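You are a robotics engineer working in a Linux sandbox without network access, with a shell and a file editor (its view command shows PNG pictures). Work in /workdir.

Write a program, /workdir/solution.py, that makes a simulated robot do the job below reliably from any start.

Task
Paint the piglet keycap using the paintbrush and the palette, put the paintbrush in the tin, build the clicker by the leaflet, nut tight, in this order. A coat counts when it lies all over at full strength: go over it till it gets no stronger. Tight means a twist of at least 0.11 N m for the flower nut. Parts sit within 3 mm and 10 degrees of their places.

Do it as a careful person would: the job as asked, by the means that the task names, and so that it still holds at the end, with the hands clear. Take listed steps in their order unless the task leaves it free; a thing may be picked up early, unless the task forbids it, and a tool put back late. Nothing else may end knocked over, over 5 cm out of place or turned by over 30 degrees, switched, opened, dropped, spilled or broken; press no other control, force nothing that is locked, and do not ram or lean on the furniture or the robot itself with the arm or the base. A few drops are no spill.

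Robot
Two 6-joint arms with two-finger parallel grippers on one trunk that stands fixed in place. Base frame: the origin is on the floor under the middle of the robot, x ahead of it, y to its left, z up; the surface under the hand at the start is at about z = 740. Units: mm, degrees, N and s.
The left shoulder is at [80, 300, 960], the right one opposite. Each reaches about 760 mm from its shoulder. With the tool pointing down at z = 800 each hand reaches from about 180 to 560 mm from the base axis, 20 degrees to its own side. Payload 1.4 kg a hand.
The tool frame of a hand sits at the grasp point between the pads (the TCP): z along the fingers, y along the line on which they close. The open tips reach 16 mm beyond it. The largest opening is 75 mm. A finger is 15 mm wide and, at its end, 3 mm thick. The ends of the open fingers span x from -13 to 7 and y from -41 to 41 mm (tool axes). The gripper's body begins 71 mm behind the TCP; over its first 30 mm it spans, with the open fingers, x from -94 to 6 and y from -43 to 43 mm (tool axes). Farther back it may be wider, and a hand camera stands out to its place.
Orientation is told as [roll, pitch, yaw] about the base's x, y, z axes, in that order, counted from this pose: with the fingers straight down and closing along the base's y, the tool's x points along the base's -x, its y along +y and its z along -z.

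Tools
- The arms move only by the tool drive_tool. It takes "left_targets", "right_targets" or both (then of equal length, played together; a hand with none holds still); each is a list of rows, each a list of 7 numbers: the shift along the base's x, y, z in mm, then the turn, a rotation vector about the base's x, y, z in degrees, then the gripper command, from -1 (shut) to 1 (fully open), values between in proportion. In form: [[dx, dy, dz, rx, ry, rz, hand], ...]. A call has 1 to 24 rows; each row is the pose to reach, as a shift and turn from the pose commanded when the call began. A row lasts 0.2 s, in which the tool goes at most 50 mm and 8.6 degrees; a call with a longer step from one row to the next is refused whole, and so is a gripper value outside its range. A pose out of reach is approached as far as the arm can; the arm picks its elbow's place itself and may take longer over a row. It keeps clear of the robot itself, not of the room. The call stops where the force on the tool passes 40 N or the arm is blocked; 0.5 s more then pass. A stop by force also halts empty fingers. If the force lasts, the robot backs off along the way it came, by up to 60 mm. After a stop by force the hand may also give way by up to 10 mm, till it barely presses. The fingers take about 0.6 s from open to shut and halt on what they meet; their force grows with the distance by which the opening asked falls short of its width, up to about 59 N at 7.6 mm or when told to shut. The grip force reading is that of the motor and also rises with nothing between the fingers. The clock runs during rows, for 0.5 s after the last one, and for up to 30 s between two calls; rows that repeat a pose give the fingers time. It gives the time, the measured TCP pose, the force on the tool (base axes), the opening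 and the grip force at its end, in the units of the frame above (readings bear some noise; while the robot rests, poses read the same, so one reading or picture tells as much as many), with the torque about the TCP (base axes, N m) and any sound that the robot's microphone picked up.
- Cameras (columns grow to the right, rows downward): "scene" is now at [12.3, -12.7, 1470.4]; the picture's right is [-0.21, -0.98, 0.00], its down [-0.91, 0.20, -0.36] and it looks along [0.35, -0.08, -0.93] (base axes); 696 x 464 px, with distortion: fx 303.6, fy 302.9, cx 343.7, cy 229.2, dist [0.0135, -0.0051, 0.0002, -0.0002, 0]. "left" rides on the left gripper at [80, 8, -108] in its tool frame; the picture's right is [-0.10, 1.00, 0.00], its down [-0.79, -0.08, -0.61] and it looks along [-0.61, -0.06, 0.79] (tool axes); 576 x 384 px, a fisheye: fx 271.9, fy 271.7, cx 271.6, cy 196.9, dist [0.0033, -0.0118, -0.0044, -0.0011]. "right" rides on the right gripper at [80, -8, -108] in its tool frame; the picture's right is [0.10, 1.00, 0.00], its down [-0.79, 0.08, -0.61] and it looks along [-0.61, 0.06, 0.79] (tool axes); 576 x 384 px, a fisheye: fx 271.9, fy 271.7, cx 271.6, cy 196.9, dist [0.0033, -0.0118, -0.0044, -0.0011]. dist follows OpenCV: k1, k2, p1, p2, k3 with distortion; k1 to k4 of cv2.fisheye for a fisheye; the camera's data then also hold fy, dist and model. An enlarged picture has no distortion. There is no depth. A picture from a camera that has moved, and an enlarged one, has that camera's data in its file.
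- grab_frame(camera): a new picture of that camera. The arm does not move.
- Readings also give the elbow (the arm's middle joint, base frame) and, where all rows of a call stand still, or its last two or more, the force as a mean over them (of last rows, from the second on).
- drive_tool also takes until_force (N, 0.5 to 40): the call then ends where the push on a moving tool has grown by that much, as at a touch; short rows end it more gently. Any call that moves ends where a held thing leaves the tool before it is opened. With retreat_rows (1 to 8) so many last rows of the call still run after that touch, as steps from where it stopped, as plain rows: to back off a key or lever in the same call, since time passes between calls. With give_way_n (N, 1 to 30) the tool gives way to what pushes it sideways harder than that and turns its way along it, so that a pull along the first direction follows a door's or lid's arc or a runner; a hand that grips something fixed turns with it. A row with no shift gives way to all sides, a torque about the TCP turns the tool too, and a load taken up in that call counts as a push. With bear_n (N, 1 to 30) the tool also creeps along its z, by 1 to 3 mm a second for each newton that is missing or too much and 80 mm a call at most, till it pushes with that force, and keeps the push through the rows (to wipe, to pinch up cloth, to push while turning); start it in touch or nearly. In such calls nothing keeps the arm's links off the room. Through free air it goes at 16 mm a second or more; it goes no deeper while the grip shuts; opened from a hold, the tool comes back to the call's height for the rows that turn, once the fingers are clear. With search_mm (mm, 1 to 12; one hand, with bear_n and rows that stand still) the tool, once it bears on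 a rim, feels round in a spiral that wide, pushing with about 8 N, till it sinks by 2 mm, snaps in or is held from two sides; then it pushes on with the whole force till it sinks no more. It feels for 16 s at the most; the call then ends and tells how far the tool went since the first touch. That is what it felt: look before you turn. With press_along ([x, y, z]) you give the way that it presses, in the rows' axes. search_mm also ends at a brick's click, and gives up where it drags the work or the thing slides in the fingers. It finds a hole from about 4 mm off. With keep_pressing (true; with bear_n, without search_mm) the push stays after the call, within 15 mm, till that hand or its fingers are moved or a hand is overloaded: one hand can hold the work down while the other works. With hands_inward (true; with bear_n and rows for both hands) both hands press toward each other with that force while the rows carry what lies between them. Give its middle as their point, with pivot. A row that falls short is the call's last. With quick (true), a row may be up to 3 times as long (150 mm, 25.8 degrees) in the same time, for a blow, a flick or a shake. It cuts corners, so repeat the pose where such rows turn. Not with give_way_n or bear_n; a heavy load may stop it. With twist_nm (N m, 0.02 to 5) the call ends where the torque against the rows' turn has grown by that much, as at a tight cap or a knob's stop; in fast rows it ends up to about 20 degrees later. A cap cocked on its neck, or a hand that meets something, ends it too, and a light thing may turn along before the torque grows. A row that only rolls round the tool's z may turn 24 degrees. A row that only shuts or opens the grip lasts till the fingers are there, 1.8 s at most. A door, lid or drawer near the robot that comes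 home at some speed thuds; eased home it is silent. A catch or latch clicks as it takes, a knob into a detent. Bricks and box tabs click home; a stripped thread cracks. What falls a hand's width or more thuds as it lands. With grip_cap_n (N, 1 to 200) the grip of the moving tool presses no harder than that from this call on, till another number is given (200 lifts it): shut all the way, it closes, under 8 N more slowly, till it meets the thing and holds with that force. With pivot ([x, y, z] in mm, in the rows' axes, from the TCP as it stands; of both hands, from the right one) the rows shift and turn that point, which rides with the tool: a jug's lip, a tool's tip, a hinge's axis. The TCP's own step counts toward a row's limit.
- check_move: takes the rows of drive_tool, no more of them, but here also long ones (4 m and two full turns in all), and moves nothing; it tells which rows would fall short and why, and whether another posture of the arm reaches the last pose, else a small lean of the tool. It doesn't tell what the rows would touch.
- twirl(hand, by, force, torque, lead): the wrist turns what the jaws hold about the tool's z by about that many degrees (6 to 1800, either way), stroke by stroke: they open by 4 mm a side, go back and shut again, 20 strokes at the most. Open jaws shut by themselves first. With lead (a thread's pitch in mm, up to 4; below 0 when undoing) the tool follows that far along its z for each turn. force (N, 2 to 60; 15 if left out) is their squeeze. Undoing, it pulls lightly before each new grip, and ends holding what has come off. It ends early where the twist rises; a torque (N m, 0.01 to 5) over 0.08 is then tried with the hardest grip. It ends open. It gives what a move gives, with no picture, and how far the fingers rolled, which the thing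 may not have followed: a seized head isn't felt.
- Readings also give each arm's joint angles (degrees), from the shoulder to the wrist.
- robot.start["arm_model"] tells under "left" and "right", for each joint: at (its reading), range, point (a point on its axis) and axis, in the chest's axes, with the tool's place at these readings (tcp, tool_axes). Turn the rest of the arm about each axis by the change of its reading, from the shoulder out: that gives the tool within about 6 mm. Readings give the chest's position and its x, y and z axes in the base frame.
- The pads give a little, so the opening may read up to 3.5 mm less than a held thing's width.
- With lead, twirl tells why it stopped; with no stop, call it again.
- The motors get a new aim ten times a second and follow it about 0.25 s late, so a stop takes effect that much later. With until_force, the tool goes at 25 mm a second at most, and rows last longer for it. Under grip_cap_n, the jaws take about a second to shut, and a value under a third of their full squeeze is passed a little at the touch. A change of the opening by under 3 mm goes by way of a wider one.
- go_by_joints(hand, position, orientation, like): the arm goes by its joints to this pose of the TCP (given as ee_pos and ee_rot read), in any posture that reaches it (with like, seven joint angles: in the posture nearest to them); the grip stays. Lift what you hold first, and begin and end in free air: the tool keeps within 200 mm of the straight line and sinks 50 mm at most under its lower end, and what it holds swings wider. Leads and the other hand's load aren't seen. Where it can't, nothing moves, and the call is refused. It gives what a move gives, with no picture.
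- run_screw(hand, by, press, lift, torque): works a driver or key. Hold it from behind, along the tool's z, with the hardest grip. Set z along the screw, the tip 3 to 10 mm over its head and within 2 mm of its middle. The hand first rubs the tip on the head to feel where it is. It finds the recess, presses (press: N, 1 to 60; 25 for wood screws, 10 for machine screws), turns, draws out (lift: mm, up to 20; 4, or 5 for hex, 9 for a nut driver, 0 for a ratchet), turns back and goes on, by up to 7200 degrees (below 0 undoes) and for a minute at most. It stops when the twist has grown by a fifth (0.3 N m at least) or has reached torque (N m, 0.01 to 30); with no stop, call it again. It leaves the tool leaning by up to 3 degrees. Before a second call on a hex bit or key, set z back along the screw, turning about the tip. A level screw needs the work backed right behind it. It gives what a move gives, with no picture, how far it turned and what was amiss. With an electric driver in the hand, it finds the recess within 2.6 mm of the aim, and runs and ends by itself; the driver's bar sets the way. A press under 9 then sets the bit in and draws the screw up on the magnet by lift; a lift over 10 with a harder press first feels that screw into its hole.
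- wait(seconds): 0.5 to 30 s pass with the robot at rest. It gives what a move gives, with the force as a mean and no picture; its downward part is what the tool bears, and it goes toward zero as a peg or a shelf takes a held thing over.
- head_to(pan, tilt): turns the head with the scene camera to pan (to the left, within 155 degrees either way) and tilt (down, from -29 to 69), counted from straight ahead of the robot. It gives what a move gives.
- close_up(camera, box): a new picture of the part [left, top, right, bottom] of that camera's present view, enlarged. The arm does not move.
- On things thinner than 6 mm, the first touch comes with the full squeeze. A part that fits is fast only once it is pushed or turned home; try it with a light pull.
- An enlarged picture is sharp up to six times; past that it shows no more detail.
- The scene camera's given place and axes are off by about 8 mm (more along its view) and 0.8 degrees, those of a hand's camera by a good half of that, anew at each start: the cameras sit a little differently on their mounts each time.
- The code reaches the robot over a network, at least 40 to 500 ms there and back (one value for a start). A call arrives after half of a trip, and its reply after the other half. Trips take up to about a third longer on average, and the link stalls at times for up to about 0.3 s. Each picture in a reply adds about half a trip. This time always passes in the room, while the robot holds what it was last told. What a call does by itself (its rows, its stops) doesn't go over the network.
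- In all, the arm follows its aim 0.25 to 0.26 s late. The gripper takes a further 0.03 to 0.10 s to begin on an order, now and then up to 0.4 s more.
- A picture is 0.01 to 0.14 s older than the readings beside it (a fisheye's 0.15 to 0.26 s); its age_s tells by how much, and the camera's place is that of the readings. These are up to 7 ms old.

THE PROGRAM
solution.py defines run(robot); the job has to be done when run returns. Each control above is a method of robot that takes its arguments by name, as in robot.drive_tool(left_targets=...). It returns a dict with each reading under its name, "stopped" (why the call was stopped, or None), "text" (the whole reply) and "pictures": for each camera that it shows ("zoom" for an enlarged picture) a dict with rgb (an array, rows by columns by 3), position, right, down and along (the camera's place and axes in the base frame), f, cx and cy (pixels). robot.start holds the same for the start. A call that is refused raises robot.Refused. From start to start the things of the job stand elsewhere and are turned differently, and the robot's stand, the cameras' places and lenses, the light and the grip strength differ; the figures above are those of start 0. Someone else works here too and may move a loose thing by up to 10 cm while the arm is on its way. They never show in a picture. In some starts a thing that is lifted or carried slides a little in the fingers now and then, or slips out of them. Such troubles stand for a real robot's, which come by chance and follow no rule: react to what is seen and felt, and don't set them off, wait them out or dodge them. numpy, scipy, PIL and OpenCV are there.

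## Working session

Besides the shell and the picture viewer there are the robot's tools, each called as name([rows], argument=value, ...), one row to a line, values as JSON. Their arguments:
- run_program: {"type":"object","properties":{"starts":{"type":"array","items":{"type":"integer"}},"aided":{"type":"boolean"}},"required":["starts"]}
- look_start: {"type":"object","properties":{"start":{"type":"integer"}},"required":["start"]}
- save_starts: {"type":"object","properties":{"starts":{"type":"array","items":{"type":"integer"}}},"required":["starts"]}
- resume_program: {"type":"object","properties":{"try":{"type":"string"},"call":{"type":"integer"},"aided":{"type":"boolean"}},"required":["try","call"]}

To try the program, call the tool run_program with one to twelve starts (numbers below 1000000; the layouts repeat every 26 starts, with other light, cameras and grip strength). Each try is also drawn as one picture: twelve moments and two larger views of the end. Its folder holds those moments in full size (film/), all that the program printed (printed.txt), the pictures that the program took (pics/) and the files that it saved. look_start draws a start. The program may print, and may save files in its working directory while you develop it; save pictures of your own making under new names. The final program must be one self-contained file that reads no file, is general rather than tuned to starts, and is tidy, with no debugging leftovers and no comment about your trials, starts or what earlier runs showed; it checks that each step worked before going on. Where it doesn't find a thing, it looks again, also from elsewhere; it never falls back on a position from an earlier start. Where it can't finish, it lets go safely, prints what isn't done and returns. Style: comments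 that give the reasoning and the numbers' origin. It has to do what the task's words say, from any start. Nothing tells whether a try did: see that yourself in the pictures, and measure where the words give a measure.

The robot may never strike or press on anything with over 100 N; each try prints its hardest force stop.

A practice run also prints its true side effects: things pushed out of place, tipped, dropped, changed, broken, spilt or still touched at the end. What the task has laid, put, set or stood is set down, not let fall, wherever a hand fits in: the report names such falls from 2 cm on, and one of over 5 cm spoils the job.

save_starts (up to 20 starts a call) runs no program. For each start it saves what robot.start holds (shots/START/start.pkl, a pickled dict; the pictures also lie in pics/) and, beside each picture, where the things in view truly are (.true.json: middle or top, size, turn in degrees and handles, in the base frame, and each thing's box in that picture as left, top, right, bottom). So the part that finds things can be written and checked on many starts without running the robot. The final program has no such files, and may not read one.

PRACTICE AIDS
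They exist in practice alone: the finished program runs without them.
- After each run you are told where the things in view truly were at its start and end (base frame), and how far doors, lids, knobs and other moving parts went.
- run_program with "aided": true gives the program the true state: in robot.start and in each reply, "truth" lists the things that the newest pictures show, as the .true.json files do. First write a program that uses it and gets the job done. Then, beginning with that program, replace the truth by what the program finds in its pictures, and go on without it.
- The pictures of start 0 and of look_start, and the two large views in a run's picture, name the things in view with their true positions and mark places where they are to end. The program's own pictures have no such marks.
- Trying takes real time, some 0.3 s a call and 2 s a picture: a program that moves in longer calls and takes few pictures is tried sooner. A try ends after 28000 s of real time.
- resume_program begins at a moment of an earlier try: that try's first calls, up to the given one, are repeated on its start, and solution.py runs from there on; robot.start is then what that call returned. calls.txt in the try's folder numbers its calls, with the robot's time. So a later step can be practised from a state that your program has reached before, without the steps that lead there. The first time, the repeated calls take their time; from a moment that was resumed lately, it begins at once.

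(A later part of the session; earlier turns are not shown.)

```bash
cd /workdir && cat src/p3_vision.py src/p4_senses.py
```

```text
# ---------------------------------------------------------------------------------------------
# Pictures: search by colour, then fit the outline to a fraction of a pixel
# ---------------------------------------------------------------------------------------------

TABLE_RGB = np.array([85.0, 122.0, 160.0], np.float32)

# Hues as (ln red/green, ln blue/green), counted from the table's, in the scene camera. The hand
# cameras show all hues a third stronger.
HUES = {"table": (0, 0), "white": (0.21, -0.17), "pink": (0.55, -0.03), "rose": (0.9, -0.01),
        "red": (1.4, -0.08), "green": (-0.07, -0.27), "yellow": (0.4, -1.0), "wood": (0.5, -0.52)}
HAND_SATURATION = 1.33


class View:
    """One picture, balanced so that the table has the same colour in every light."""

    def __init__(self, data, saturation=1.0):
        self.f, self.fy = data["f"], data.get("fy", data["f"])
        self.middle = np.array([data["cx"], data["cy"]]) - 0.5      # pixel centres are at .5
        self.model, self.dist = data.get("model"), data.get("dist")
        left, _, right = np.linalg.svd(np.array([data["right"], data["down"], data["along"]]).T)
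        self.given = at(*data["position"])
        self.given[:3, :3] = left @ right
        rgb = np.asarray(data["rgb"], np.float32)
        few = rgb[::4, ::4].reshape(-1, 3)
        # The table is the bluest large area in any picture of the work.
        blueness = np.log((few[:, 2] + 15) / (few[:, 0] + 15)) - (few[:, 1] > 1.05 * few[:, 2])
        table = few[np.abs(blueness - np.percentile(blueness, 95, method="nearest")) < 0.08]
        self.rgb = rgb * (TABLE_RGB / np.maximum(np.median(table, axis=0), 20))
        self.saturation = saturation
        self.size = np.array(rgb.shape[1::-1])

    def project(self, points):
        """Pixels of points given in the camera's frame."""
        flat, k = points[..., :2], self.dist
        if self.model == "fisheye":
            off = norm(flat) + 1e-9
            angle = np.arctan2(off, points[..., 2])
            held = np.minimum(angle, 1.5) ** 2
            flat = flat * (angle * np.polyval([*k[::-1], 1], held) / off)[..., None]
        else:
            flat = flat / np.maximum(points[..., 2:], 1.0)
            if self.model:
                held = np.minimum(norm(flat) ** 2, 2.5)[..., None]
                flat = flat * (1 + held * (k[0] + held * k[1]))
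        return flat * (self.f, self.fy) + self.middle

    def shows(self, pixels, margin=3):
        return ((pixels > margin) & (pixels < self.size - 1 - margin)).all(-1)

    def sample(self, pixels):
        return cv2.remap(self.rgb, pixels.astype(np.float32), None, cv2.INTER_LINEAR)

    def plan(self, pose, half, step):
        """The xy plane of `pose` (camera's frame) seen square on: rows along x, columns y."""
        x, y = np.meshgrid(*(np.arange(-h, h + 1e-6, step) for h in half), indexing="ij")
        points = np.stack([x, y, 0 * x], -1)
        return self.sample(self.project(apply(pose, points))), points

    def colours(self, rgb):
        """Each pixel's nearest hue; what is too dark to tell (the robot, holes) has no name."""
        log = (np.log(rgb + 4) - np.log(TABLE_RGB + 4)) / self.saturation
        red, blue = log[..., 0] - log[..., 1], log[..., 2] - log[..., 1]
        nearest = np.argmin([np.hypot(red - r, blue - b) for r, b in HUES.values()], 0)
        names = np.array(list(HUES))[nearest]
        return np.where(rgb.max(-1) < np.where(names == "white", 75, 45), "", names)


def search(view, camera, kind, middle, half, count, lift=0.0):
    """Places on the table, best first, that have the thing's colours with table all round.

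    The table round it tells a thing from its drawing on the leaflet. Hidden pixels count
    neither way.
    """
    step, band = (3.0, 15.0) if kind.size[0] * kind.size[1] > 9000 else (2.0, 10.0)
    height = lift + min(0.7 * kind.size[2], 16)
    rgb, points = view.plan(inv(camera) @ at(*middle, TABLE_Z + height), half, step)
    names = view.colours(rgb)
    table = (names == "table").astype(np.float32)
    maps = [np.isin(names, colours) - table for *_, colours in kind.patches]
    reach = int((norm(kind.size[:2]) / 2 + band) / step) + 1
    grid = np.stack(np.meshgrid(*[np.arange(-reach, reach + 1) * step] * 2, indexing="ij"), -1)
    best, best_yaw = np.full(names.shape, -1.0), np.zeros(names.shape)
    for yaw in kind.yaws:
        local, score = grid @ rz(yaw)[:2, :2], 0
        for (length, width, x, _), colour_map in zip(kind.patches, maps):
            outside = (np.abs(local - (x, 0)) - (length / 2, width / 2)).max(-1)
            inner, outer = outside < 0, (outside > step) & (outside < band + step)
            if not kind.size[2]:
                outer &= local[..., 0] < x + length / 2     # the leaflet goes on behind its foot
            weights = (0.6 * inner / inner.sum() - 0.4 * outer / outer.sum()) / len(maps)
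            score += cv2.filter2D(colour_map, -1, weights.astype(np.float32),
                                  borderType=cv2.BORDER_CONSTANT)
        best_yaw[score > best] = yaw
        best = np.maximum(best, score)
    for _ in range(count):
        peak = np.unravel_index(best.argmax(), best.shape)
        if best[peak] < 0.35:
            return
        yield up(lift) @ on_table(*(middle + points[peak][:2]), best_yaw[peak])
        best[norm(points - points[peak]) < max(25, 0.4 * kind.size.max())] = -1


class Fit:
    """A thing's pose in the camera's frame, found by laying its outline on the picture's edges.

    `spread` is how far the true pose may lie from the guess (six numbers, the thing's axes).
    `screens` are convex solids in the camera's frame that may hide a part of the thing.
    `share` is the part of the visible outline that was found, `seen` the part that is visible.
    """

    def __init__(self, view, shape, guess, spread, reach=4.0, screens=()):
        self.view, self.shape, self.pose = view, shape, guess
        self.share, self.seen, self.count = 0.0, 0.0, 0
        self.covariance = np.diag(np.square(spread))
        scale = view.f / norm(apply(guess, shape.sections[:, 0])).min()         # pixels a mm
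        last = max(2.5, 0.6 * scale)
        reaches = [max(last, reach * scale)]
        while reaches[-1] > last:
            reaches.append(max(last, 0.62 * reaches[-1]))
        prior = np.diag(1 / np.square(spread))
        for round_, pixels in enumerate(reaches + [last]):
            if round_ % 3 == 0 or round_ == len(reaches):
                hidden = self.hidden_layers(screens, scale)
            points, normals, edges, visible = self.find_edges(pixels, hidden)
            if len(points) < 8:
                return
            for _ in range(3):
                miss, slope = self.misses(points, normals, edges)
                typical = max(0.4, 1.5 * np.median(np.abs(miss)), (pixels - last) / 4)
                # Neighbouring pieces err alike, so all of them count as some 30 measurements.
                weight = min(1, 30 / len(points)) / (typical ** 2 + miss ** 2)
                information = slope.T @ (slope * weight[:, None]) + prior
                pull = slope.T @ (weight * miss) + prior @ gap(guess, self.pose)
                self.pose = self.pose @ to_pose(-np.linalg.solve(information, pull))
        self.count = int((np.abs(miss) < 0.35 * last).sum())
        self.share, self.seen = self.count / visible, visible / len(shape.layers)
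        self.covariance = np.linalg.inv(information)
        self.debug = points, edges, miss  #D

    def hidden_layers(self, screens, scale):
        """For each pixel, the highest layer that covers it."""
        layers = np.zeros(self.view.size[::-1], np.uint8)
        solids = [(apply(self.pose, points), layer) for points, layer in self.shape.solids if layer]
        solids += [(points, 99) for points in screens]
        for points, layer in sorted(solids, key=lambda solid: solid[1]):
            hull = cv2.convexHull(np.clip(self.view.project(points), -9000, 9000).astype(np.int32))
            cv2.fillConvexPoly(layers, hull, layer)
            cv2.polylines(layers, [hull], True, layer, int(4 + scale * (3 if layer == 99 else 1)))
        return layers

    def find_edges(self, reach, hidden):
        """For each visible piece, the strongest step of its contrast across the outline."""
        view, shape = self.view, self.shape
        sight = shape.sections.mean(1) - inv(self.pose)[:3, 3]
        outward = np.cross(sight, shape.directions)
        outermost = np.einsum("nkc,nc->nk", shape.sections, outward).argmax(1)
        points = shape.sections[np.arange(len(sight)), outermost]
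        pixels = view.project(apply(self.pose, points))
        along = unit(view.project(apply(self.pose, points + 0.05 * shape.directions)) - pixels)
        column, row = np.clip(pixels, 0, view.size - 1).astype(int).T
        visible = view.shows(pixels) & (hidden[row, column] <= shape.layers)
        if visible.sum() < 8:
            return (), (), (), 0
        points, pixels, along = points[visible], pixels[visible], along[visible]
        normals = np.c_[-along[:, 1], along[:, 0]]
        step = max(0.5, reach / 24)
        offsets = np.arange(-int(reach / step) - 6, int(reach / step) + 7) * step
        across = pixels[:, None] + offsets[:, None] * normals[:, None]
        rgb = sum(view.sample(across + k * 2 * step * along[:, None]) for k in (-1, 0, 1)) / 3
        profile = np.einsum("nkc,nc->nk", rgb, shape.contrasts[visible])
        drop = -gaussian_filter1d(profile, 2.0, axis=1, order=1, mode="nearest")
        drop[~view.shows(across, 2)] = 0
        peak = (drop * np.exp(-0.5 * (offsets / reach) ** 2))[:, 6:-6].argmax(1) + 6
        before, top, after = (drop[np.arange(len(peak)), peak + k] for k in (-1, 0, 1))
        found = (top > 1.0) & (top >= before) & (top >= after)
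        offset = offsets[peak] + step * (before - after) / np.minimum(
            2 * (before - 2 * top + after), -1e-6)
        edges = pixels + offset[:, None] * normals
        return points[found], normals[found], edges[found], visible.sum()

    def misses(self, points, normals, edges):
        """Pixels by which each piece misses its edge, and how that changes with the pose."""
        def miss_of(moved):
            return ((self.view.project(apply(self.pose, moved)) - edges) * normals).sum(1)

        miss = miss_of(points)
        slope = np.stack([miss_of(points + 0.01 * axis) - miss for axis in np.eye(3)], 1) / 0.01
        return miss, np.c_[slope, np.radians(np.cross(points, slope))]


def read_face(view, pose):
    """The animal on the cap at `pose` (camera's frame), the face's turn and how well it matches."""
    rgb, points = view.plan(pose @ up(CAP_HEIGHT + 0.6), (12, 12), 0.25)
    ink = cv2.GaussianBlur(np.maximum(1 - rgb[..., 1] / (np.median(rgb[..., 1]) + 1), 0), (0, 0), 3)
    matches = []
    for animal, angle in itertools.product(CAPS, (0, 90, 180, 270)):
        drawing = np.zeros(ink.shape, np.float32)
        for x, y, a, b, slant, _, strength in face_marks(animal):
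            local = apply(inv(rz(angle) @ at(x, y, 0) @ rz(slant)), points)
            drawing[norm(local[..., :2] / (a, b)) < 1] = strength
        match = np.corrcoef(ink.ravel(), cv2.GaussianBlur(drawing, (0, 0), 3).ravel())[0, 1]
        matches.append((np.nan_to_num(match), animal, angle))
    match, animal, angle = max(matches)
    return animal, angle, match


def identify(view, name, kind, guess, spread, reach, screens):
    """Fit a place that `search` found in each way that the thing may lie; the name and best fit.

    Caps are told apart by their faces, so the name may be that of another cap.
    """
    if name in CAPS:
        body = max((Fit(view, BLANK_CAP, guess @ rz(angle), spread, reach, screens)
                    for angle in (0, -20, 20)), key=lambda fit: fit.share)
        animal, angle, match = read_face(view, body.pose)
        fit = Fit(view, KINDS[animal].shape, body.pose @ rz(angle), spread, 1.0, screens)
        fit.match = match  #D
        if match < 0.6:
            fit.share = 0.0
        return animal, fit
    fits = [Fit(view, kind.shape, guess @ other, spread, reach, screens) for other in kind.others]
    return name, max(fits, key=lambda fit: fit.share)


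# ---------------------------------------------------------------------------------------------
# Where everything is. The motors' readings and the cameras' mounts are off by some degrees and
# millimetres, so these errors are estimated together with the things' places from every look.
# ---------------------------------------------------------------------------------------------

class Estimate:
    """An iterated Kalman filter over named groups of numbers."""

    def __init__(self):
        self.slots, self.mean, self.covariance = {}, np.zeros(0), np.zeros((0, 0))

    def __getitem__(self, key):
        return self.mean[self.slots[key]]

    def start(self, key, value, spread):
        if key not in self.slots:
            self.slots[key] = len(self.mean) + np.arange(len(spread))
            self.mean = np.pad(self.mean, (0, len(spread)))
            self.covariance = np.pad(self.covariance, (0, len(spread)))
        self.loosen(key, spread, keep=0.0)
        self.mean[self.slots[key]] = value

    def loosen(self, key, spread, keep=1.0):
        slots = self.slots[key]
        self.mean[slots] *= keep
        self.covariance[slots] *= keep
        self.covariance[:, slots] *= keep
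        self.covariance[slots, slots] += np.square(spread)

    def slope(self, function, keys):
        value = function()
        slope = np.zeros((len(value), len(self.mean)))
        for slot in np.concatenate([self.slots[key] for key in keys]):
            self.mean[slot] += 0.01
            slope[:, slot] = (function() - value) / 0.01
            self.mean[slot] -= 0.01
        return value, slope

    def doubt(self, function, keys):
        """The function's value and its covariance."""
        value, slope = self.slope(function, keys)
        return value, slope @ self.covariance @ slope.T

    def update(self, miss, keys, noise):
        """Take in a measurement; miss() tells by how much the estimate disagrees with it."""
        before = self.mean.copy()
        for _ in range(3):
            value, slope = self.slope(miss, keys)
            spread = slope @ self.covariance
            gain = np.linalg.solve(spread @ slope.T + noise, spread).T
            self.mean = before - gain @ (value + slope @ (before - self.mean))
        self.covariance = self.covariance - gain @ spread
        self.covariance = (self.covariance + self.covariance.T) / 2


SAG = np.array([0.12, 0.2, 0.2, 0.25, 0.2, 0.25])   # the joints' error that changes with posture
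SAG_RANGE = 35.0                                    # degrees of travel over which it does so
TABLE_MIDDLE, TABLE_HALF = np.array([450.0, 0.0]), (340, 620)       # all that the arms can reach


class Senses:
    """The robot's readings and pictures, and what follows from them."""

    def __init__(self, robot):
        self.robot, self.reading = robot, robot.start
        self.kinds = dict(KINDS)
        self.lifts = {}         # the things that lie about, with their height over the table
        self.loads = {}         # hand: the thing in it and its pose in that hand's camera
        self.lenses = {eye: View(picture) for eye, picture in robot.start["pictures"].items()}
        self.mounts = {side: inv(self.read(side)) @ self.lenses[side].given for side in SIDE}
        self.scene_given = self.lenses["scene"].given
        self.last_posture = {}
        self.state = Estimate()
        self.state.start("scene", 0, (8, 8, 18, 0.8, 0.8, 0.8))
        for side in SIDE:
            self.state.start((side, "offsets"), 0, np.full(6, 2.0))
            self.state.start((side, "sag"), 0, SAG)
            self.state.start((side, "mount"), 0, (3, 3, 8, 0.4, 0.4, 0.4))
            self.last_posture[side] = inverse(side, self.read(side))

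    def call(self, control, **arguments):
        self.reading = getattr(self.robot, control)(**arguments)
        return self.reading

    def read(self, side):
        """The tool's pose by the motors."""
        roll, pitch, yaw = self.reading[side + "_ee_rot"]
        return at(*self.reading[side + "_ee_pos"]) @ rz(yaw) @ ry(pitch) @ rx(roll) @ DOWN

    def width(self, side):
        return self.reading[side + "_grip_width"]

    def joint_error(self, side):
        return self.state[side, "offsets"] + self.state[side, "sag"]

    def joints(self, side, read=None):
        return inverse(side, self.read(side) if read is None else read) + self.joint_error(side)

    def tool(self, side, read=None):
        """The tool's true pose."""
        return forward(side, self.joints(side, read))

    def mount(self, side):
        return self.mounts[side] @ to_pose(self.state[side, "mount"])

    def camera(self, eye, view=None):
        """The camera's true pose, now or when it took `view`."""
        if eye == "scene":
            return self.scene_given @ to_pose(self.state["scene"])
        read = None if view is None else view.given @ inv(self.mounts[eye])
        return self.tool(eye, read) @ self.mount(eye)

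    def errors(self, eye):
        return ["scene"] if eye == "scene" else [(eye, "offsets"), (eye, "sag"), (eye, "mount")]

    def place(self, name):
        return up(self.lifts[name]) @ on_table(*self.state[name])

    def note_place(self, name, pose, lift=0.0, spread=(40, 40, 20)):
        """Start a thing's estimate anew, as a rule so loosely that the next look decides."""
        self.lifts[name] = lift
        self.state.start(name, (pose[0, 3], pose[1, 3], yaw_of(pose)), spread)

    def hold(self, side):
        """The held thing's pose in the tool's frame."""
        return self.mount(side) @ self.loads[side][1]

    def picture(self, eye, points=None, margin=8.0):
        """A picture enlarged on points in the camera's frame, or a whole one."""
        lens, saturation = self.lenses[eye], 1.0 if eye == "scene" else HAND_SATURATION
        if points is not None:
            pixels = lens.project(points)
            low, high = pixels.min(0), pixels.max(0)
            aspect = np.array([1.5 if eye == "scene" else 1.0, 1.0])
            side = ((high - low + 2 * margin * lens.f / norm(points).min()) / aspect).max()
            size = aspect * max(side, lens.size[0] / 6 / aspect[0])     # sharp up to six times
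            if size[1] < 0.7 * lens.size[1]:
                low = np.clip((low + high - size) / 2, 0, lens.size - size)
                reply = self.robot.close_up(camera=eye, box=[*map(float, np.r_[low, low + size])])
                return View(reply["pictures"]["zoom"], saturation)
        return View(self.robot.grab_frame(camera=eye)["pictures"][eye], saturation)

    def screens(self, eye, with_load=True):
        """The fingers and their load, which hide things from the hand's camera."""
        if eye == "scene":
            return []
        screens = [apply(inv(self.mount(eye)), solid) for solid in finger_solids(self.width(eye))]
        if with_load and eye in self.loads:
            name, pose = self.loads[eye]
            screens.append(apply(pose, self.kinds[name].shape.points()))
        return screens

    def find_fingers(self, side):
        """Fix the hand's camera to its open fingers."""
        shape, tips = fingers_shape(self.width(side)), (FINGER_FRONT, 0, FINGER[0][0])
        guess = inv(self.mount(side))
        view = self.picture(side, apply(guess, shape.points()), 10)
        fit = max((Fit(view, shape, guess @ at(x, y, 0), (8, 8, 8, 0.3, 0.3, 0.3), 5)
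                   for x in (-6, 0, 6) for y in (-5, 0, 5)), key=lambda fit: fit.share)
        self.log("fingers", side, fit.share, gap(inv(guess), inv(fit.pose)), fit=fit)  #D
        if fit.share < 0.55:
            return False
        self.state.update(lambda: apply(inv(self.mount(side)), tips) - apply(fit.pose, tips),
                          [(side, "mount")], np.diag([0.15, 0.3, 0.5]) ** 2)
        return True

    def allow_for_travel(self, eye):
        """What earlier looks told of the joints' sag fades as the arm moves away."""
        if eye != "scene":
            posture = inverse(eye, self.read(eye))
            keep = 0.98 * np.exp(-0.5 * (norm(posture - self.last_posture[eye]) / SAG_RANGE) ** 2)
            self.state.loosen((eye, "sag"), SAG * np.sqrt(1 - keep ** 2), keep)
            self.last_posture[eye] = posture

    def expect(self, eye, name):
        """A thing's pose in the camera's frame, and how far off that may be."""
        guess = inv(self.camera(eye)) @ self.place(name)
        _, covariance = self.state.doubt(lambda: gap(self.camera(eye) @ guess, self.place(name)),
                                         self.errors(eye) + [name])
        return guess, np.sqrt(np.diag(covariance))

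    def take_in(self, eye, name, fit):
        """Add a sighting to the estimate, unless the thing does not lie flat on the table."""
        keys, period = self.errors(eye) + [name], self.kinds[name].period
        seen = self.camera(eye, fit.view) @ fit.pose
        spin = (self.state[name][2] - yaw_of(seen)) / period
        pose = fit.pose @ rz(period * round(spin))
        noise = fit.covariance + np.diag([0.1, 0.1, 0.25, 0.15, 0.15, 0.1]) ** 2
        if name == "brush":
            noise[3, 3] += 100          # a round rod does not show its roll

        def miss():
            return gap(self.camera(eye, fit.view) @ pose, self.place(name))

        def surprise():
            value, covariance = self.state.doubt(miss, keys)
            return value @ np.linalg.solve(covariance + noise, value)

        self.log("see", eye, name, f"share {fit.share:.2f} seen {fit.seen:.2f} chi {surprise():.0f}", miss(), np.sqrt(np.diag(noise)), fit=fit, sight=(eye, name, pose, noise))  #D
        if surprise() > 25:         # beyond chance for six numbers: the thing has been moved
            self.note_place(name, self.camera(eye, fit.view) @ pose, self.lifts[name])
            if surprise() > 60:
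                return False
        self.state.update(miss, keys, noise)
        return True

    def look_at(self, eye, name):
        """Look at a thing where it is thought to be; whether it is there."""
        kind = self.kinds[name]
        self.allow_for_travel(eye)
        self.state.loosen(name, (0.4, 0.4, 0.3))
        guess, spread = self.expect(eye, name)
        reach = np.clip(2.5 * spread[:3].max(), 3, 6)
        view = self.picture(eye, apply(guess, kind.corners()), 6 + 2 * min(spread[:3].max(), 12))
        guess = inv(self.camera(eye, view)) @ self.place(name)
        fit = Fit(view, kind.shape, guess, 3 * spread + (2, 2, 1, 0.5, 0.5, 3), reach,
                  self.screens(eye))
        if fit.share >= 0.6 and fit.count >= 30:
            if name not in CAPS or read_face(view, fit.pose)[:2] == (name, 0):
                return self.take_in(eye, name, fit)
        self.log("not there", eye, name, fit.share, fit.count, spread, fit=fit)  #D
        return False

    def look_for(self, eye, names, middle=TABLE_MIDDLE, half=TABLE_HALF, wide=None):
        """Search a part of the table for a thing, or for several caps; those not found."""
        missing, kind = list(names), self.kinds[names[0]]
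        wide = wide or self.picture(eye)
        self.allow_for_travel(eye)
        for lift in kind.lifts:
            for place in search(wide, self.camera(eye, wide), kind, middle, half,
                                4 + 3 * len(names), lift):
                if any(self.covers(other, place) for other in self.lifts if other not in missing
                       and self.kinds[other].size.max() > 100 and missing != ["brush"]):
                    continue
                guess = inv(self.camera(eye)) @ place
                _, covariance = self.state.doubt(lambda: gap(self.camera(eye) @ guess, place),
                                                 self.errors(eye))
                spread = 2 * np.sqrt(np.diag(covariance)) + (15, 15, 2, 0.5, 0.5, 15)
                view = self.picture(eye, apply(guess, kind.corners()), 25)
                name, fit = identify(view, names[0], kind, guess, spread,
                                     8 if kind.size.max() > 100 else 5, self.screens(eye))
                self.log("candidate", eye, names[0], name, place[:2, 3], f"{fit.share:.2f} {fit.count}", fit=fit)  #D
                if name in missing and fit.share >= 0.5 and fit.count >= 30:
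                    if self.lifts.get(name) != lift:
                        self.note_place(name, self.camera(eye, view) @ fit.pose, lift)
                    if self.take_in(eye, name, fit):
                        missing.remove(name)
                if not missing:
                    return []
        return missing

    def covers(self, name, pose):
        """Whether a place lies within a thing's footprint, or behind the leaflet's foot."""
        x, y, _ = apply(inv(self.place(name)), pose[:3, 3])
        if name == "leaflet":
            return x > 0 and abs(y) < 230
        length, width, _ = self.kinds[name].size
        return abs(x) < length / 2 and abs(y) < width / 2
```

```bash
cd /workdir && cat src/p5_motion.py src/p6_handling.py
```

```text
# ---------------------------------------------------------------------------------------------
# Moving the arms clear of things
# ---------------------------------------------------------------------------------------------

# The hand as balls (x, y, z, radius in the tool's frame): the gripper's round body, its motor and
# the wrist about the roll axis, then the camera and its stalk.
HAND_BALLS = np.array(
    [(-44 + 34 * np.cos(a), 34 * np.sin(a), -78, 18) for a in np.radians(range(0, 360, 45))]
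    + [(-44, 0, -118, 36), (-44, 0, -170, 42), (80, 0, -108, 24), (35, 0, -112, 14)])
# The plate that carries the shoulders (middle, half size), as the scene camera shows its edge.
PLATE = (at(0, 0, 860), np.array([155.0, 450.0, 45.0]))
OPEN, SHUT = 75.0, 0.0


def finger_balls(width):
    balls = []
    for z in (15.6, 9, 2, -6, -16, -28, -40, -53, -66):
        rear, thick = (np.interp(-z, [-row[0] for row in FINGER], [row[k] for row in FINGER])
                       for k in (1, 2))
        balls += [(x, way * (width + thick) / 2, z - min(thick / 2, 1.5), thick / 2)
                  for x in np.linspace(rear, FINGER_FRONT, 3) for way in (1, -1)]
    return np.array(balls)


def box_distances(box, balls):
    """How far each ball is from a box; below nil inside it."""
    pose, half = box
    beyond = np.abs((balls[:, :3] - pose[:3, 3]) @ pose[:3, :3]) - half
    return norm(np.maximum(beyond, 0)) + np.minimum(beyond.max(1), 0) - balls[:, 3]


def arm_balls(side, q, hand):
    """The forearm, the wrist and the balls `hand`, in the base frame."""
    elbow, wrist, tool = arm_frames(side, q)
    links = np.vstack([np.linspace(elbow[:3, 3], wrist[:3, 3], 5), apply(wrist, (50, 0, -74))])
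    return np.vstack([np.c_[links, np.full(6, 45)], np.c_[apply(tool, hand[:, :3]), hand[:, 3]]])


class Room:
    """What an arm must keep clear of, with a given opening and load."""

    def __init__(self, side, width, boxes, other_arm, load=None):
        self.side, self.boxes, self.other_arm = side, boxes, other_arm
        self.hand = np.vstack([HAND_BALLS, finger_balls(width)])
        if load is not None:
            self.hand = np.vstack([self.hand, np.c_[load, np.zeros(len(load))]])

    def clearance(self, q):
        balls = arm_balls(self.side, q, self.hand)
        least = min(box_distances(box, balls).min() for box in self.boxes)
        if self.other_arm is not None:
            apart = norm(balls[:, None, :3] - self.other_arm[:, :3])
            least = min(least, (apart - balls[:, 3:] - self.other_arm[:, 3]).min() - 15)
        return least

    def ease(self, *tools):
        """How well the arm can take up all these poses, in mm or degrees to spare."""
        postures = [inverse(self.side, tool) for tool in tools]
        least = min(joint_room(q) for q in postures) - 3        # the readings are off by this
        if least < 0:
            return least
        return min(least, *(self.clearance(q) for q in postures))


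class Arms(Senses):
    """Moves by the true poses that Senses gives."""

    def __init__(self, robot):
        super().__init__(robot)
        self.openings = {side: OPEN for side in SIDE}
        self.fixtures = {"plate": PLATE}
        self.grip_widths = {}       # hand: the opening when it took its load
        self.lost = set()           # things to be searched for before they are used

    def box(self, name, pose=None):
        pose = self.place(name) if pose is None else pose
        if name == "leaflet":       # with 12 mm to spare, since it is light and tips easily
            lean = np.degrees(np.arctan(LEAFLET_LEAN))
            return pose @ ry(lean) @ at(50, 0, 148), np.array([62.0, 222.0, 160.0])
        size = self.kinds[name].size
        return pose @ up(size[2] / 2), size / 2

    def load_points(self, name, hold):
        """Points on the edges of a held thing's box, in the tool's frame."""
        length, width, height = self.kinds[name].size
        xs = np.linspace(-length / 2, length / 2, int(length / 20) + 2)
        return apply(hold, list(itertools.product(xs, (-width / 2, width / 2), (0, height))))

    def room(self, side, width=None, ignore=(), load=None, alone=False, table=False):
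        """load: a thing and its pose in the tool's frame. alone: the other arm will make way."""
        boxes = {**self.fixtures, **{name: self.box(name) for name in self.lifts}}
        boxes = [box for name, box in boxes.items() if name not in ignore]
        if table:
            boxes.append((up(TABLE_Z - 500), np.array([2000.0, 2000.0, 500.0])))
        other = other_side(side)
        other_arm = None if alone else arm_balls(other, self.joints(other), np.vstack(
            [HAND_BALLS, finger_balls(self.width(other))[::5]]))
        return Room(side, self.width(side) if width is None else width, boxes, other_arm,
                    None if load is None else self.load_points(*load))

    def drive(self, side, shifts, **options):
        """Play rows; a stop that was not asked for is trouble."""
        grip = 2 * self.openings[side] / OPEN - 1
        rows = [[*map(float, shift), float(grip)] for shift in shifts]
        stopped = self.call("drive_tool", **{side + "_targets": rows}, **options)["stopped"]
        if side in self.loads and self.width(side) < self.grip_widths[side] - 4:
            self.lose(side)
        if stopped and not options:
            raise Trouble(f"the {side} arm was stopped: {stopped}")
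        return stopped

    def lose(self, side):
        name, _ = self.loads[side]
        self.note_place(name, self.camera(side) @ self.loads.pop(side)[1])
        self.lost.add(name)
        raise Trouble(f"the {name} slipped out of the {side} hand")

    def open_to(self, side, width):
        if width != self.openings[side]:
            self.openings[side] = min(width, OPEN)
            self.drive(side, np.zeros((2, 6)))

    def shift_to(self, side, tool):
        """The row that brings the tool to a true pose."""
        aim = forward(side, inverse(side, tool) - self.joint_error(side))
        return shift_between(self.read(side), aim)

    def shift(self, side, shift, step=20.0, rest=2, **options):
        """Go in a straight line, `step` mm a row, and rest for the arm to catch up."""
        count = int(np.clip(max(norm(shift[:3]) / step, norm(shift[3:]) / 6) + 1, 1, 24 - rest))
        shares = np.minimum(np.arange(1, count + rest + 1) / count, 1)
        return self.drive(side, shares[:, None] * shift, **options)

    def move(self, side, tool, step=20.0, **options):
        return self.shift(side, self.shift_to(side, tool), step, **options)

    def settle(self, side, tool, within=1.0, tries=5):
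        """Bring the tool to a pose within so many mm sideways and twice that in height.

        The joints stick and then jump by millimetres, but they lag alike each time they come
        down the same way. So each correction is made in a hop of 10 mm.
        """
        for attempt in range(tries):
            shift = self.shift_to(side, tool)
            miss = max(norm(shift[:2]), abs(shift[2]) / 2, 1.5 * norm(shift[3:]))
            if miss < within and attempt:
                return
            share = 1.0 if miss > 1.5 else 0.7
            self.drive(side, [share * shift + (0, 0, hop, 0, 0, 0)
                              for hop in (10, 10, 7.5, 5, 2.5, 0, 0)])

    def route(self, side, goal, room):
        """Postures from here to the goal: as low as leaves 15 mm, drawn in if need be."""
        start, best = self.tool(side), None
        ends = [inverse(side, start), inverse(side, goal)]
        for inward, rise in itertools.product((0, 70, 150), (0, 15, 30, 50, 80, 130)):
            height = min(start[2, 3], goal[2, 3]) + rise
            corners = []
            for end, q in zip((start, goal), ends):
                back = apply(rz(q[0]), (-inward, 0, max(0, height - end[2, 3])))
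                corners.append(inverse(side, at(*back) @ end))
            if min(map(joint_room, corners)) < min(0, *map(joint_room, ends)):
                continue
            legs = [self.leg(side, a, b) for a, b in
                    zip([ends[0], *corners], [*corners, ends[1]])]
            # The first and last legs need be no freer than their ends are.
            wanted = [min(15, room.clearance(ends[0]) - 1), 15, min(15, room.clearance(ends[1]) - 1)]
            spare = min(room.clearance(q) - need for leg, need in zip(legs, wanted)
                        for q in np.linspace(leg[0], leg[-1], 2 * len(leg)))
            if best is None or spare > best[0]:
                best = spare, legs
            if spare >= 0:
                break
        self.log("route", side, inward, rise, best and best[0])  #D
        if best is None or best[0] < -9:
            raise Trouble(f"the {side} arm has no free way")
        # Each leg begins with its corner once more, so that the trailing arm does not cut it.
        return [q for leg in best[1] if np.abs(leg[0] - leg[-1]).max() > 0.01 for q in leg]

    @staticmethod
    def leg(side, start, end):
        """Even steps in the joints, within a row's 50 mm and 8.6 degrees."""
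        tools = [forward(side, q) for q in np.linspace(start, end, 9)]
        steps = np.array([shift_between(a, b) for a, b in zip(tools, tools[1:])])
        count = int(8 * max(norm(steps[:, :3]).max() / 35, norm(steps[:, 3:]).max() / 7)) + 1
        return np.linspace(start, end, count + 1)

    def travel(self, side, goal, ignore=()):
        load = (self.loads[side][0], self.hold(side)) if side in self.loads else None
        postures = self.route(side, goal, self.room(side, None, ignore, load, table=True))
        aims = [forward(side, q - self.joint_error(side)) for q in postures + postures[-1:]]
        start = self.read(side)
        for first in range(1, len(aims), 22):
            rows = aims[first:first + 22]
            self.drive(side, [shift_between(start, aim) for aim in rows])
            start = rows[-1]

    def park(self, side):
        if norm(self.shift_to(side, parked(side))[:3]) > 60:
            self.travel(side, parked(side))


def parked(side):
    """Swung out to its side, where the arm hides nothing and leaves the other one free."""
    return at(290, 530 * SIDE[side], 930) @ rz(45 * SIDE[side]) @ DOWN


def other_side(side):
    return "left" if side == "right" else "right"



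# ---------------------------------------------------------------------------------------------
# Finding, picking up and setting down
# ---------------------------------------------------------------------------------------------

def grasp_pose(x, height, yaw, lean, tip):
    """The tool in a thing's frame, its axis through (x, 0, height) and the lowest corner of its
    13 mm wide fingertips at the height `tip`."""
    slant = np.radians(lean)
    beyond = (height - tip - 6.5 * abs(np.sin(slant))) / np.cos(slant)
    return at(x, 0, height) @ rz(yaw) @ ry(lean) @ DOWN @ at(-0.6, 0, beyond - FINGER[0][0])


# For each thing: the opening on the way in, the opening that the grip then reads, and the grasps
# with their drawbacks in mm of ease. Caps are taken across the base, clear of their neighbours.
GRIPS = {
    "cover": (62, 44, [(abs(lean) / 3 + abs(x) / 10, grasp_pose(x, 4.5, yaw, lean, 1.0))
                       for x in (17, -21, 55) for yaw in (0, 180)
                       for lean in (0, -15, 15, -30, 30)]),
    "nut": (46, 25.5, [(abs(lean), grasp_pose(0, 9, yaw, lean, 3.0))
                       for yaw in range(0, 360, 18) for lean in (0,)]),
    "brush": (28, 8.5, [(0, grasp_pose(12, BRUSH_RADIUS, 180, 28, -6.5))]),
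    **{animal: (47, 29, [(abs(lean) / 3, grasp_pose(0, 7, yaw, lean, 2.0))
                         for yaw in (0, 180) for lean in (0, -15, 15)]) for animal in CAPS},
}


class Hands(Arms):

    def survey(self):
        """Swing the arms out of the picture and find everything from the head."""
        rows = {side + "_targets": [[*map(float, share * self.shift_to(side, parked(side))), 0.85]
                                    for share in np.minimum(np.arange(1, 13) / 10, 1)]
                for side in SIDE}
        self.openings = {side: 1.85 * OPEN / 2 for side in SIDE}
        self.call("drive_tool", **rows)
        self.call("head_to", pan=0, tilt=62)
        wide = self.picture("scene")
        self.scene_given = wide.given
        for names in (["base"], ["cover"], ["leaflet"], ["tin"], ["palette"], ["brush"], ["nut"],
                      CAPS):
            self.lost.update(self.look_for("scene", names, wide=wide))
        if self.lifts.get("brush"):
            self.fixtures["rest"] = self.place("brush") @ at(-5, 0, -5), np.array([55, 20, 13.0])

    def vantages(self, side, point, height=110.0):
        """Free poses, best first, from which the hand's camera sees a point past the fingers."""
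        room, found = self.room(side, alone=True, table=True), []
        heading = inverse(side, at(*point) @ DOWN)[0]
        for yaw, lean in itertools.product((0, -35, 35, -70, 70), (0, -15, -30)):
            tool = at(*point) @ rz(heading + yaw) @ ry(lean) @ DOWN @ up(-height)
            ease = room.ease(tool)
            if ease > 5:
                found.append((min(ease, 30) + lean / 2 - abs(yaw) / 20, tool))
        return [tool for _, tool in sorted(found, key=lambda entry: -entry[0])]

    def find_near(self, eye, name, half=140):
        return (self.look_at(eye, name)
                or not self.look_for(eye, [name], self.state[name][:2], (half, half)))

    def calibrate(self, side):
        """Learn the arm's errors from the large things: they show the table's plane and link the
        hand's camera to the head's."""
        self.find_fingers(side)
        names = [name for name in ("base", "cover", "palette") if name in self.lifts]
        names.sort(key=lambda name: norm(self.state[name][:2] - arm_root(side)[:2, 3]))
        for name in names[:2]:
            poses = self.vantages(side, self.place(name)[:3, 3], 130)
            if poses:
                other = max(poses, key=lambda tool: norm(gap(poses[0], tool)[3:]))
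                for tool in (poses[0], other):
                    self.travel(side, tool)
                    if self.look_for(side, [name], self.state[name][:2], (170, 170)):
                        self.lost.add(name)
                    for near in names:
                        if near != name and self.in_view(side, near):
                            self.look_at(side, near)
        self.log("calibrated", side, self.state[side, "offsets"], self.state[side, "mount"], self.state["scene"])  #D

    def in_view(self, eye, name):
        corners = apply(inv(self.camera(eye)) @ self.place(name), self.kinds[name].corners())
        return self.lenses[eye].shows(self.lenses[eye].project(corners)).mean() > 0.7

    def pick(self, side, name, grasp):
        opening, width, _ = GRIPS[name]
        self.park(other_side(side))
        self.open_to(side, opening)
        planned = self.place(name)
        self.travel(side, up(50) @ planned @ grasp)
        for height in (50, self.kinds[name].size[2] + 6):
            self.move(side, up(height) @ self.place(name) @ grasp, 10.0)
            if not self.find_near(side, name):
                self.lost.add(name)
                raise Trouble(f"the {name} is not where it was")
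            if norm(gap(planned, self.place(name))) > 15:
                raise Trouble(f"the {name} has been moved")
        self.settle(side, up(height) @ self.place(name) @ grasp, 1.2)
        self.move(side, self.place(name) @ grasp, 4.0)
        self.log("at grasp", side, name, gap(self.place(name) @ grasp, self.tool(side)))  #D
        self.open_to(side, SHUT)
        if abs(self.width(side) - width + 0.7) > 3:
            self.open_to(side, opening)
            self.shift(side, np.r_[0, 0, 50, 0, 0, 0])
            raise Trouble(f"the {side} hand did not get hold of the {name}")
        # The fingers have drawn the thing to their middle and turned it parallel to them.
        hold = inv(self.tool(side)) @ self.place(name)
        hold[1, 3], hold[:3, :3] = 0, inv(grasp)[:3, :3]
        self.loads[side] = name, inv(self.mount(side)) @ hold
        self.grip_widths[side] = self.width(side)
        del self.lifts[name]
        self.look_in_hand(side)  #D
        self.shift(side, np.r_[0, 0, 18, 0, 0, 0], 8.0)
        self.look_in_hand(side)

    def look_in_hand(self, side):
        """Measure how the load sits in the fingers."""
        name, guess = self.loads[side]
        kind = self.kinds[name]
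        view = self.picture(side, apply(guess, kind.corners()), 10)
        fit = Fit(view, kind.shape, guess, (2, 2, 2, 3, 3, 3), 3, self.screens(side, False))
        self.log("in hand", side, name, f"{fit.share:.2f} {fit.count}", gap(guess, fit.pose), np.sqrt(np.diag(fit.covariance)), to_six(inv(DOWN) @ self.mount(side) @ fit.pose), fit=fit)  #D
        if fit.share >= 0.5:
            self.loads[side] = name, fit.pose
        return fit.share >= 0.5

    def carrying(self, side, pose):
        """The tool's pose that puts its load at `pose`."""
        return pose @ inv(self.hold(side))

    def load_pose(self, side):
        return self.tool(side) @ self.hold(side)

    def let_go(self, side, opening, lift=0.0):
        name, _ = self.loads[side]
        self.note_place(name, self.load_pose(side), lift, (1.5, 1.5, 3))
        del self.loads[side]
        self.open_to(side, opening)

    def put_down(self, side, pose):
        name, _ = self.loads[side]
        self.travel(side, self.carrying(side, up(15) @ pose))
        self.settle(side, self.carrying(side, up(15) @ pose), 3)
        self.move(side, self.carrying(side, up(-0.5) @ pose), 4.0)
        self.let_go(side, GRIPS[name][0])
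        self.shift(side, np.r_[0, 0, 35, 0, 0, 0], 12.0)
        self.look_at(side, name)

    def best_grasp(self, name, start, goal, sides=tuple(SIDE), ignore=()):
        """The ease, the hand and the grasp that take a thing from `start` to `goal` best."""
        opening, _, grasps = GRIPS[name]
        best = (-np.inf, None, None)
        for side in sides:
            room = self.room(side, opening, (name, *ignore), alone=True)
            for drawback, grasp in grasps:
                ease = room.ease(*(up(z) @ pose @ grasp for pose in (start, goal) for z in (0, 45)))
                # A stretched arm jumps farther when its joints come unstuck.
                stretch = max(0, 90 - inverse(side, goal @ grasp)[2]) / 5
                score = min(ease, 15) - drawback - stretch if ease > 0 else ease - 100
                if score > best[0]:
                    best = score, side, grasp
        return best
```

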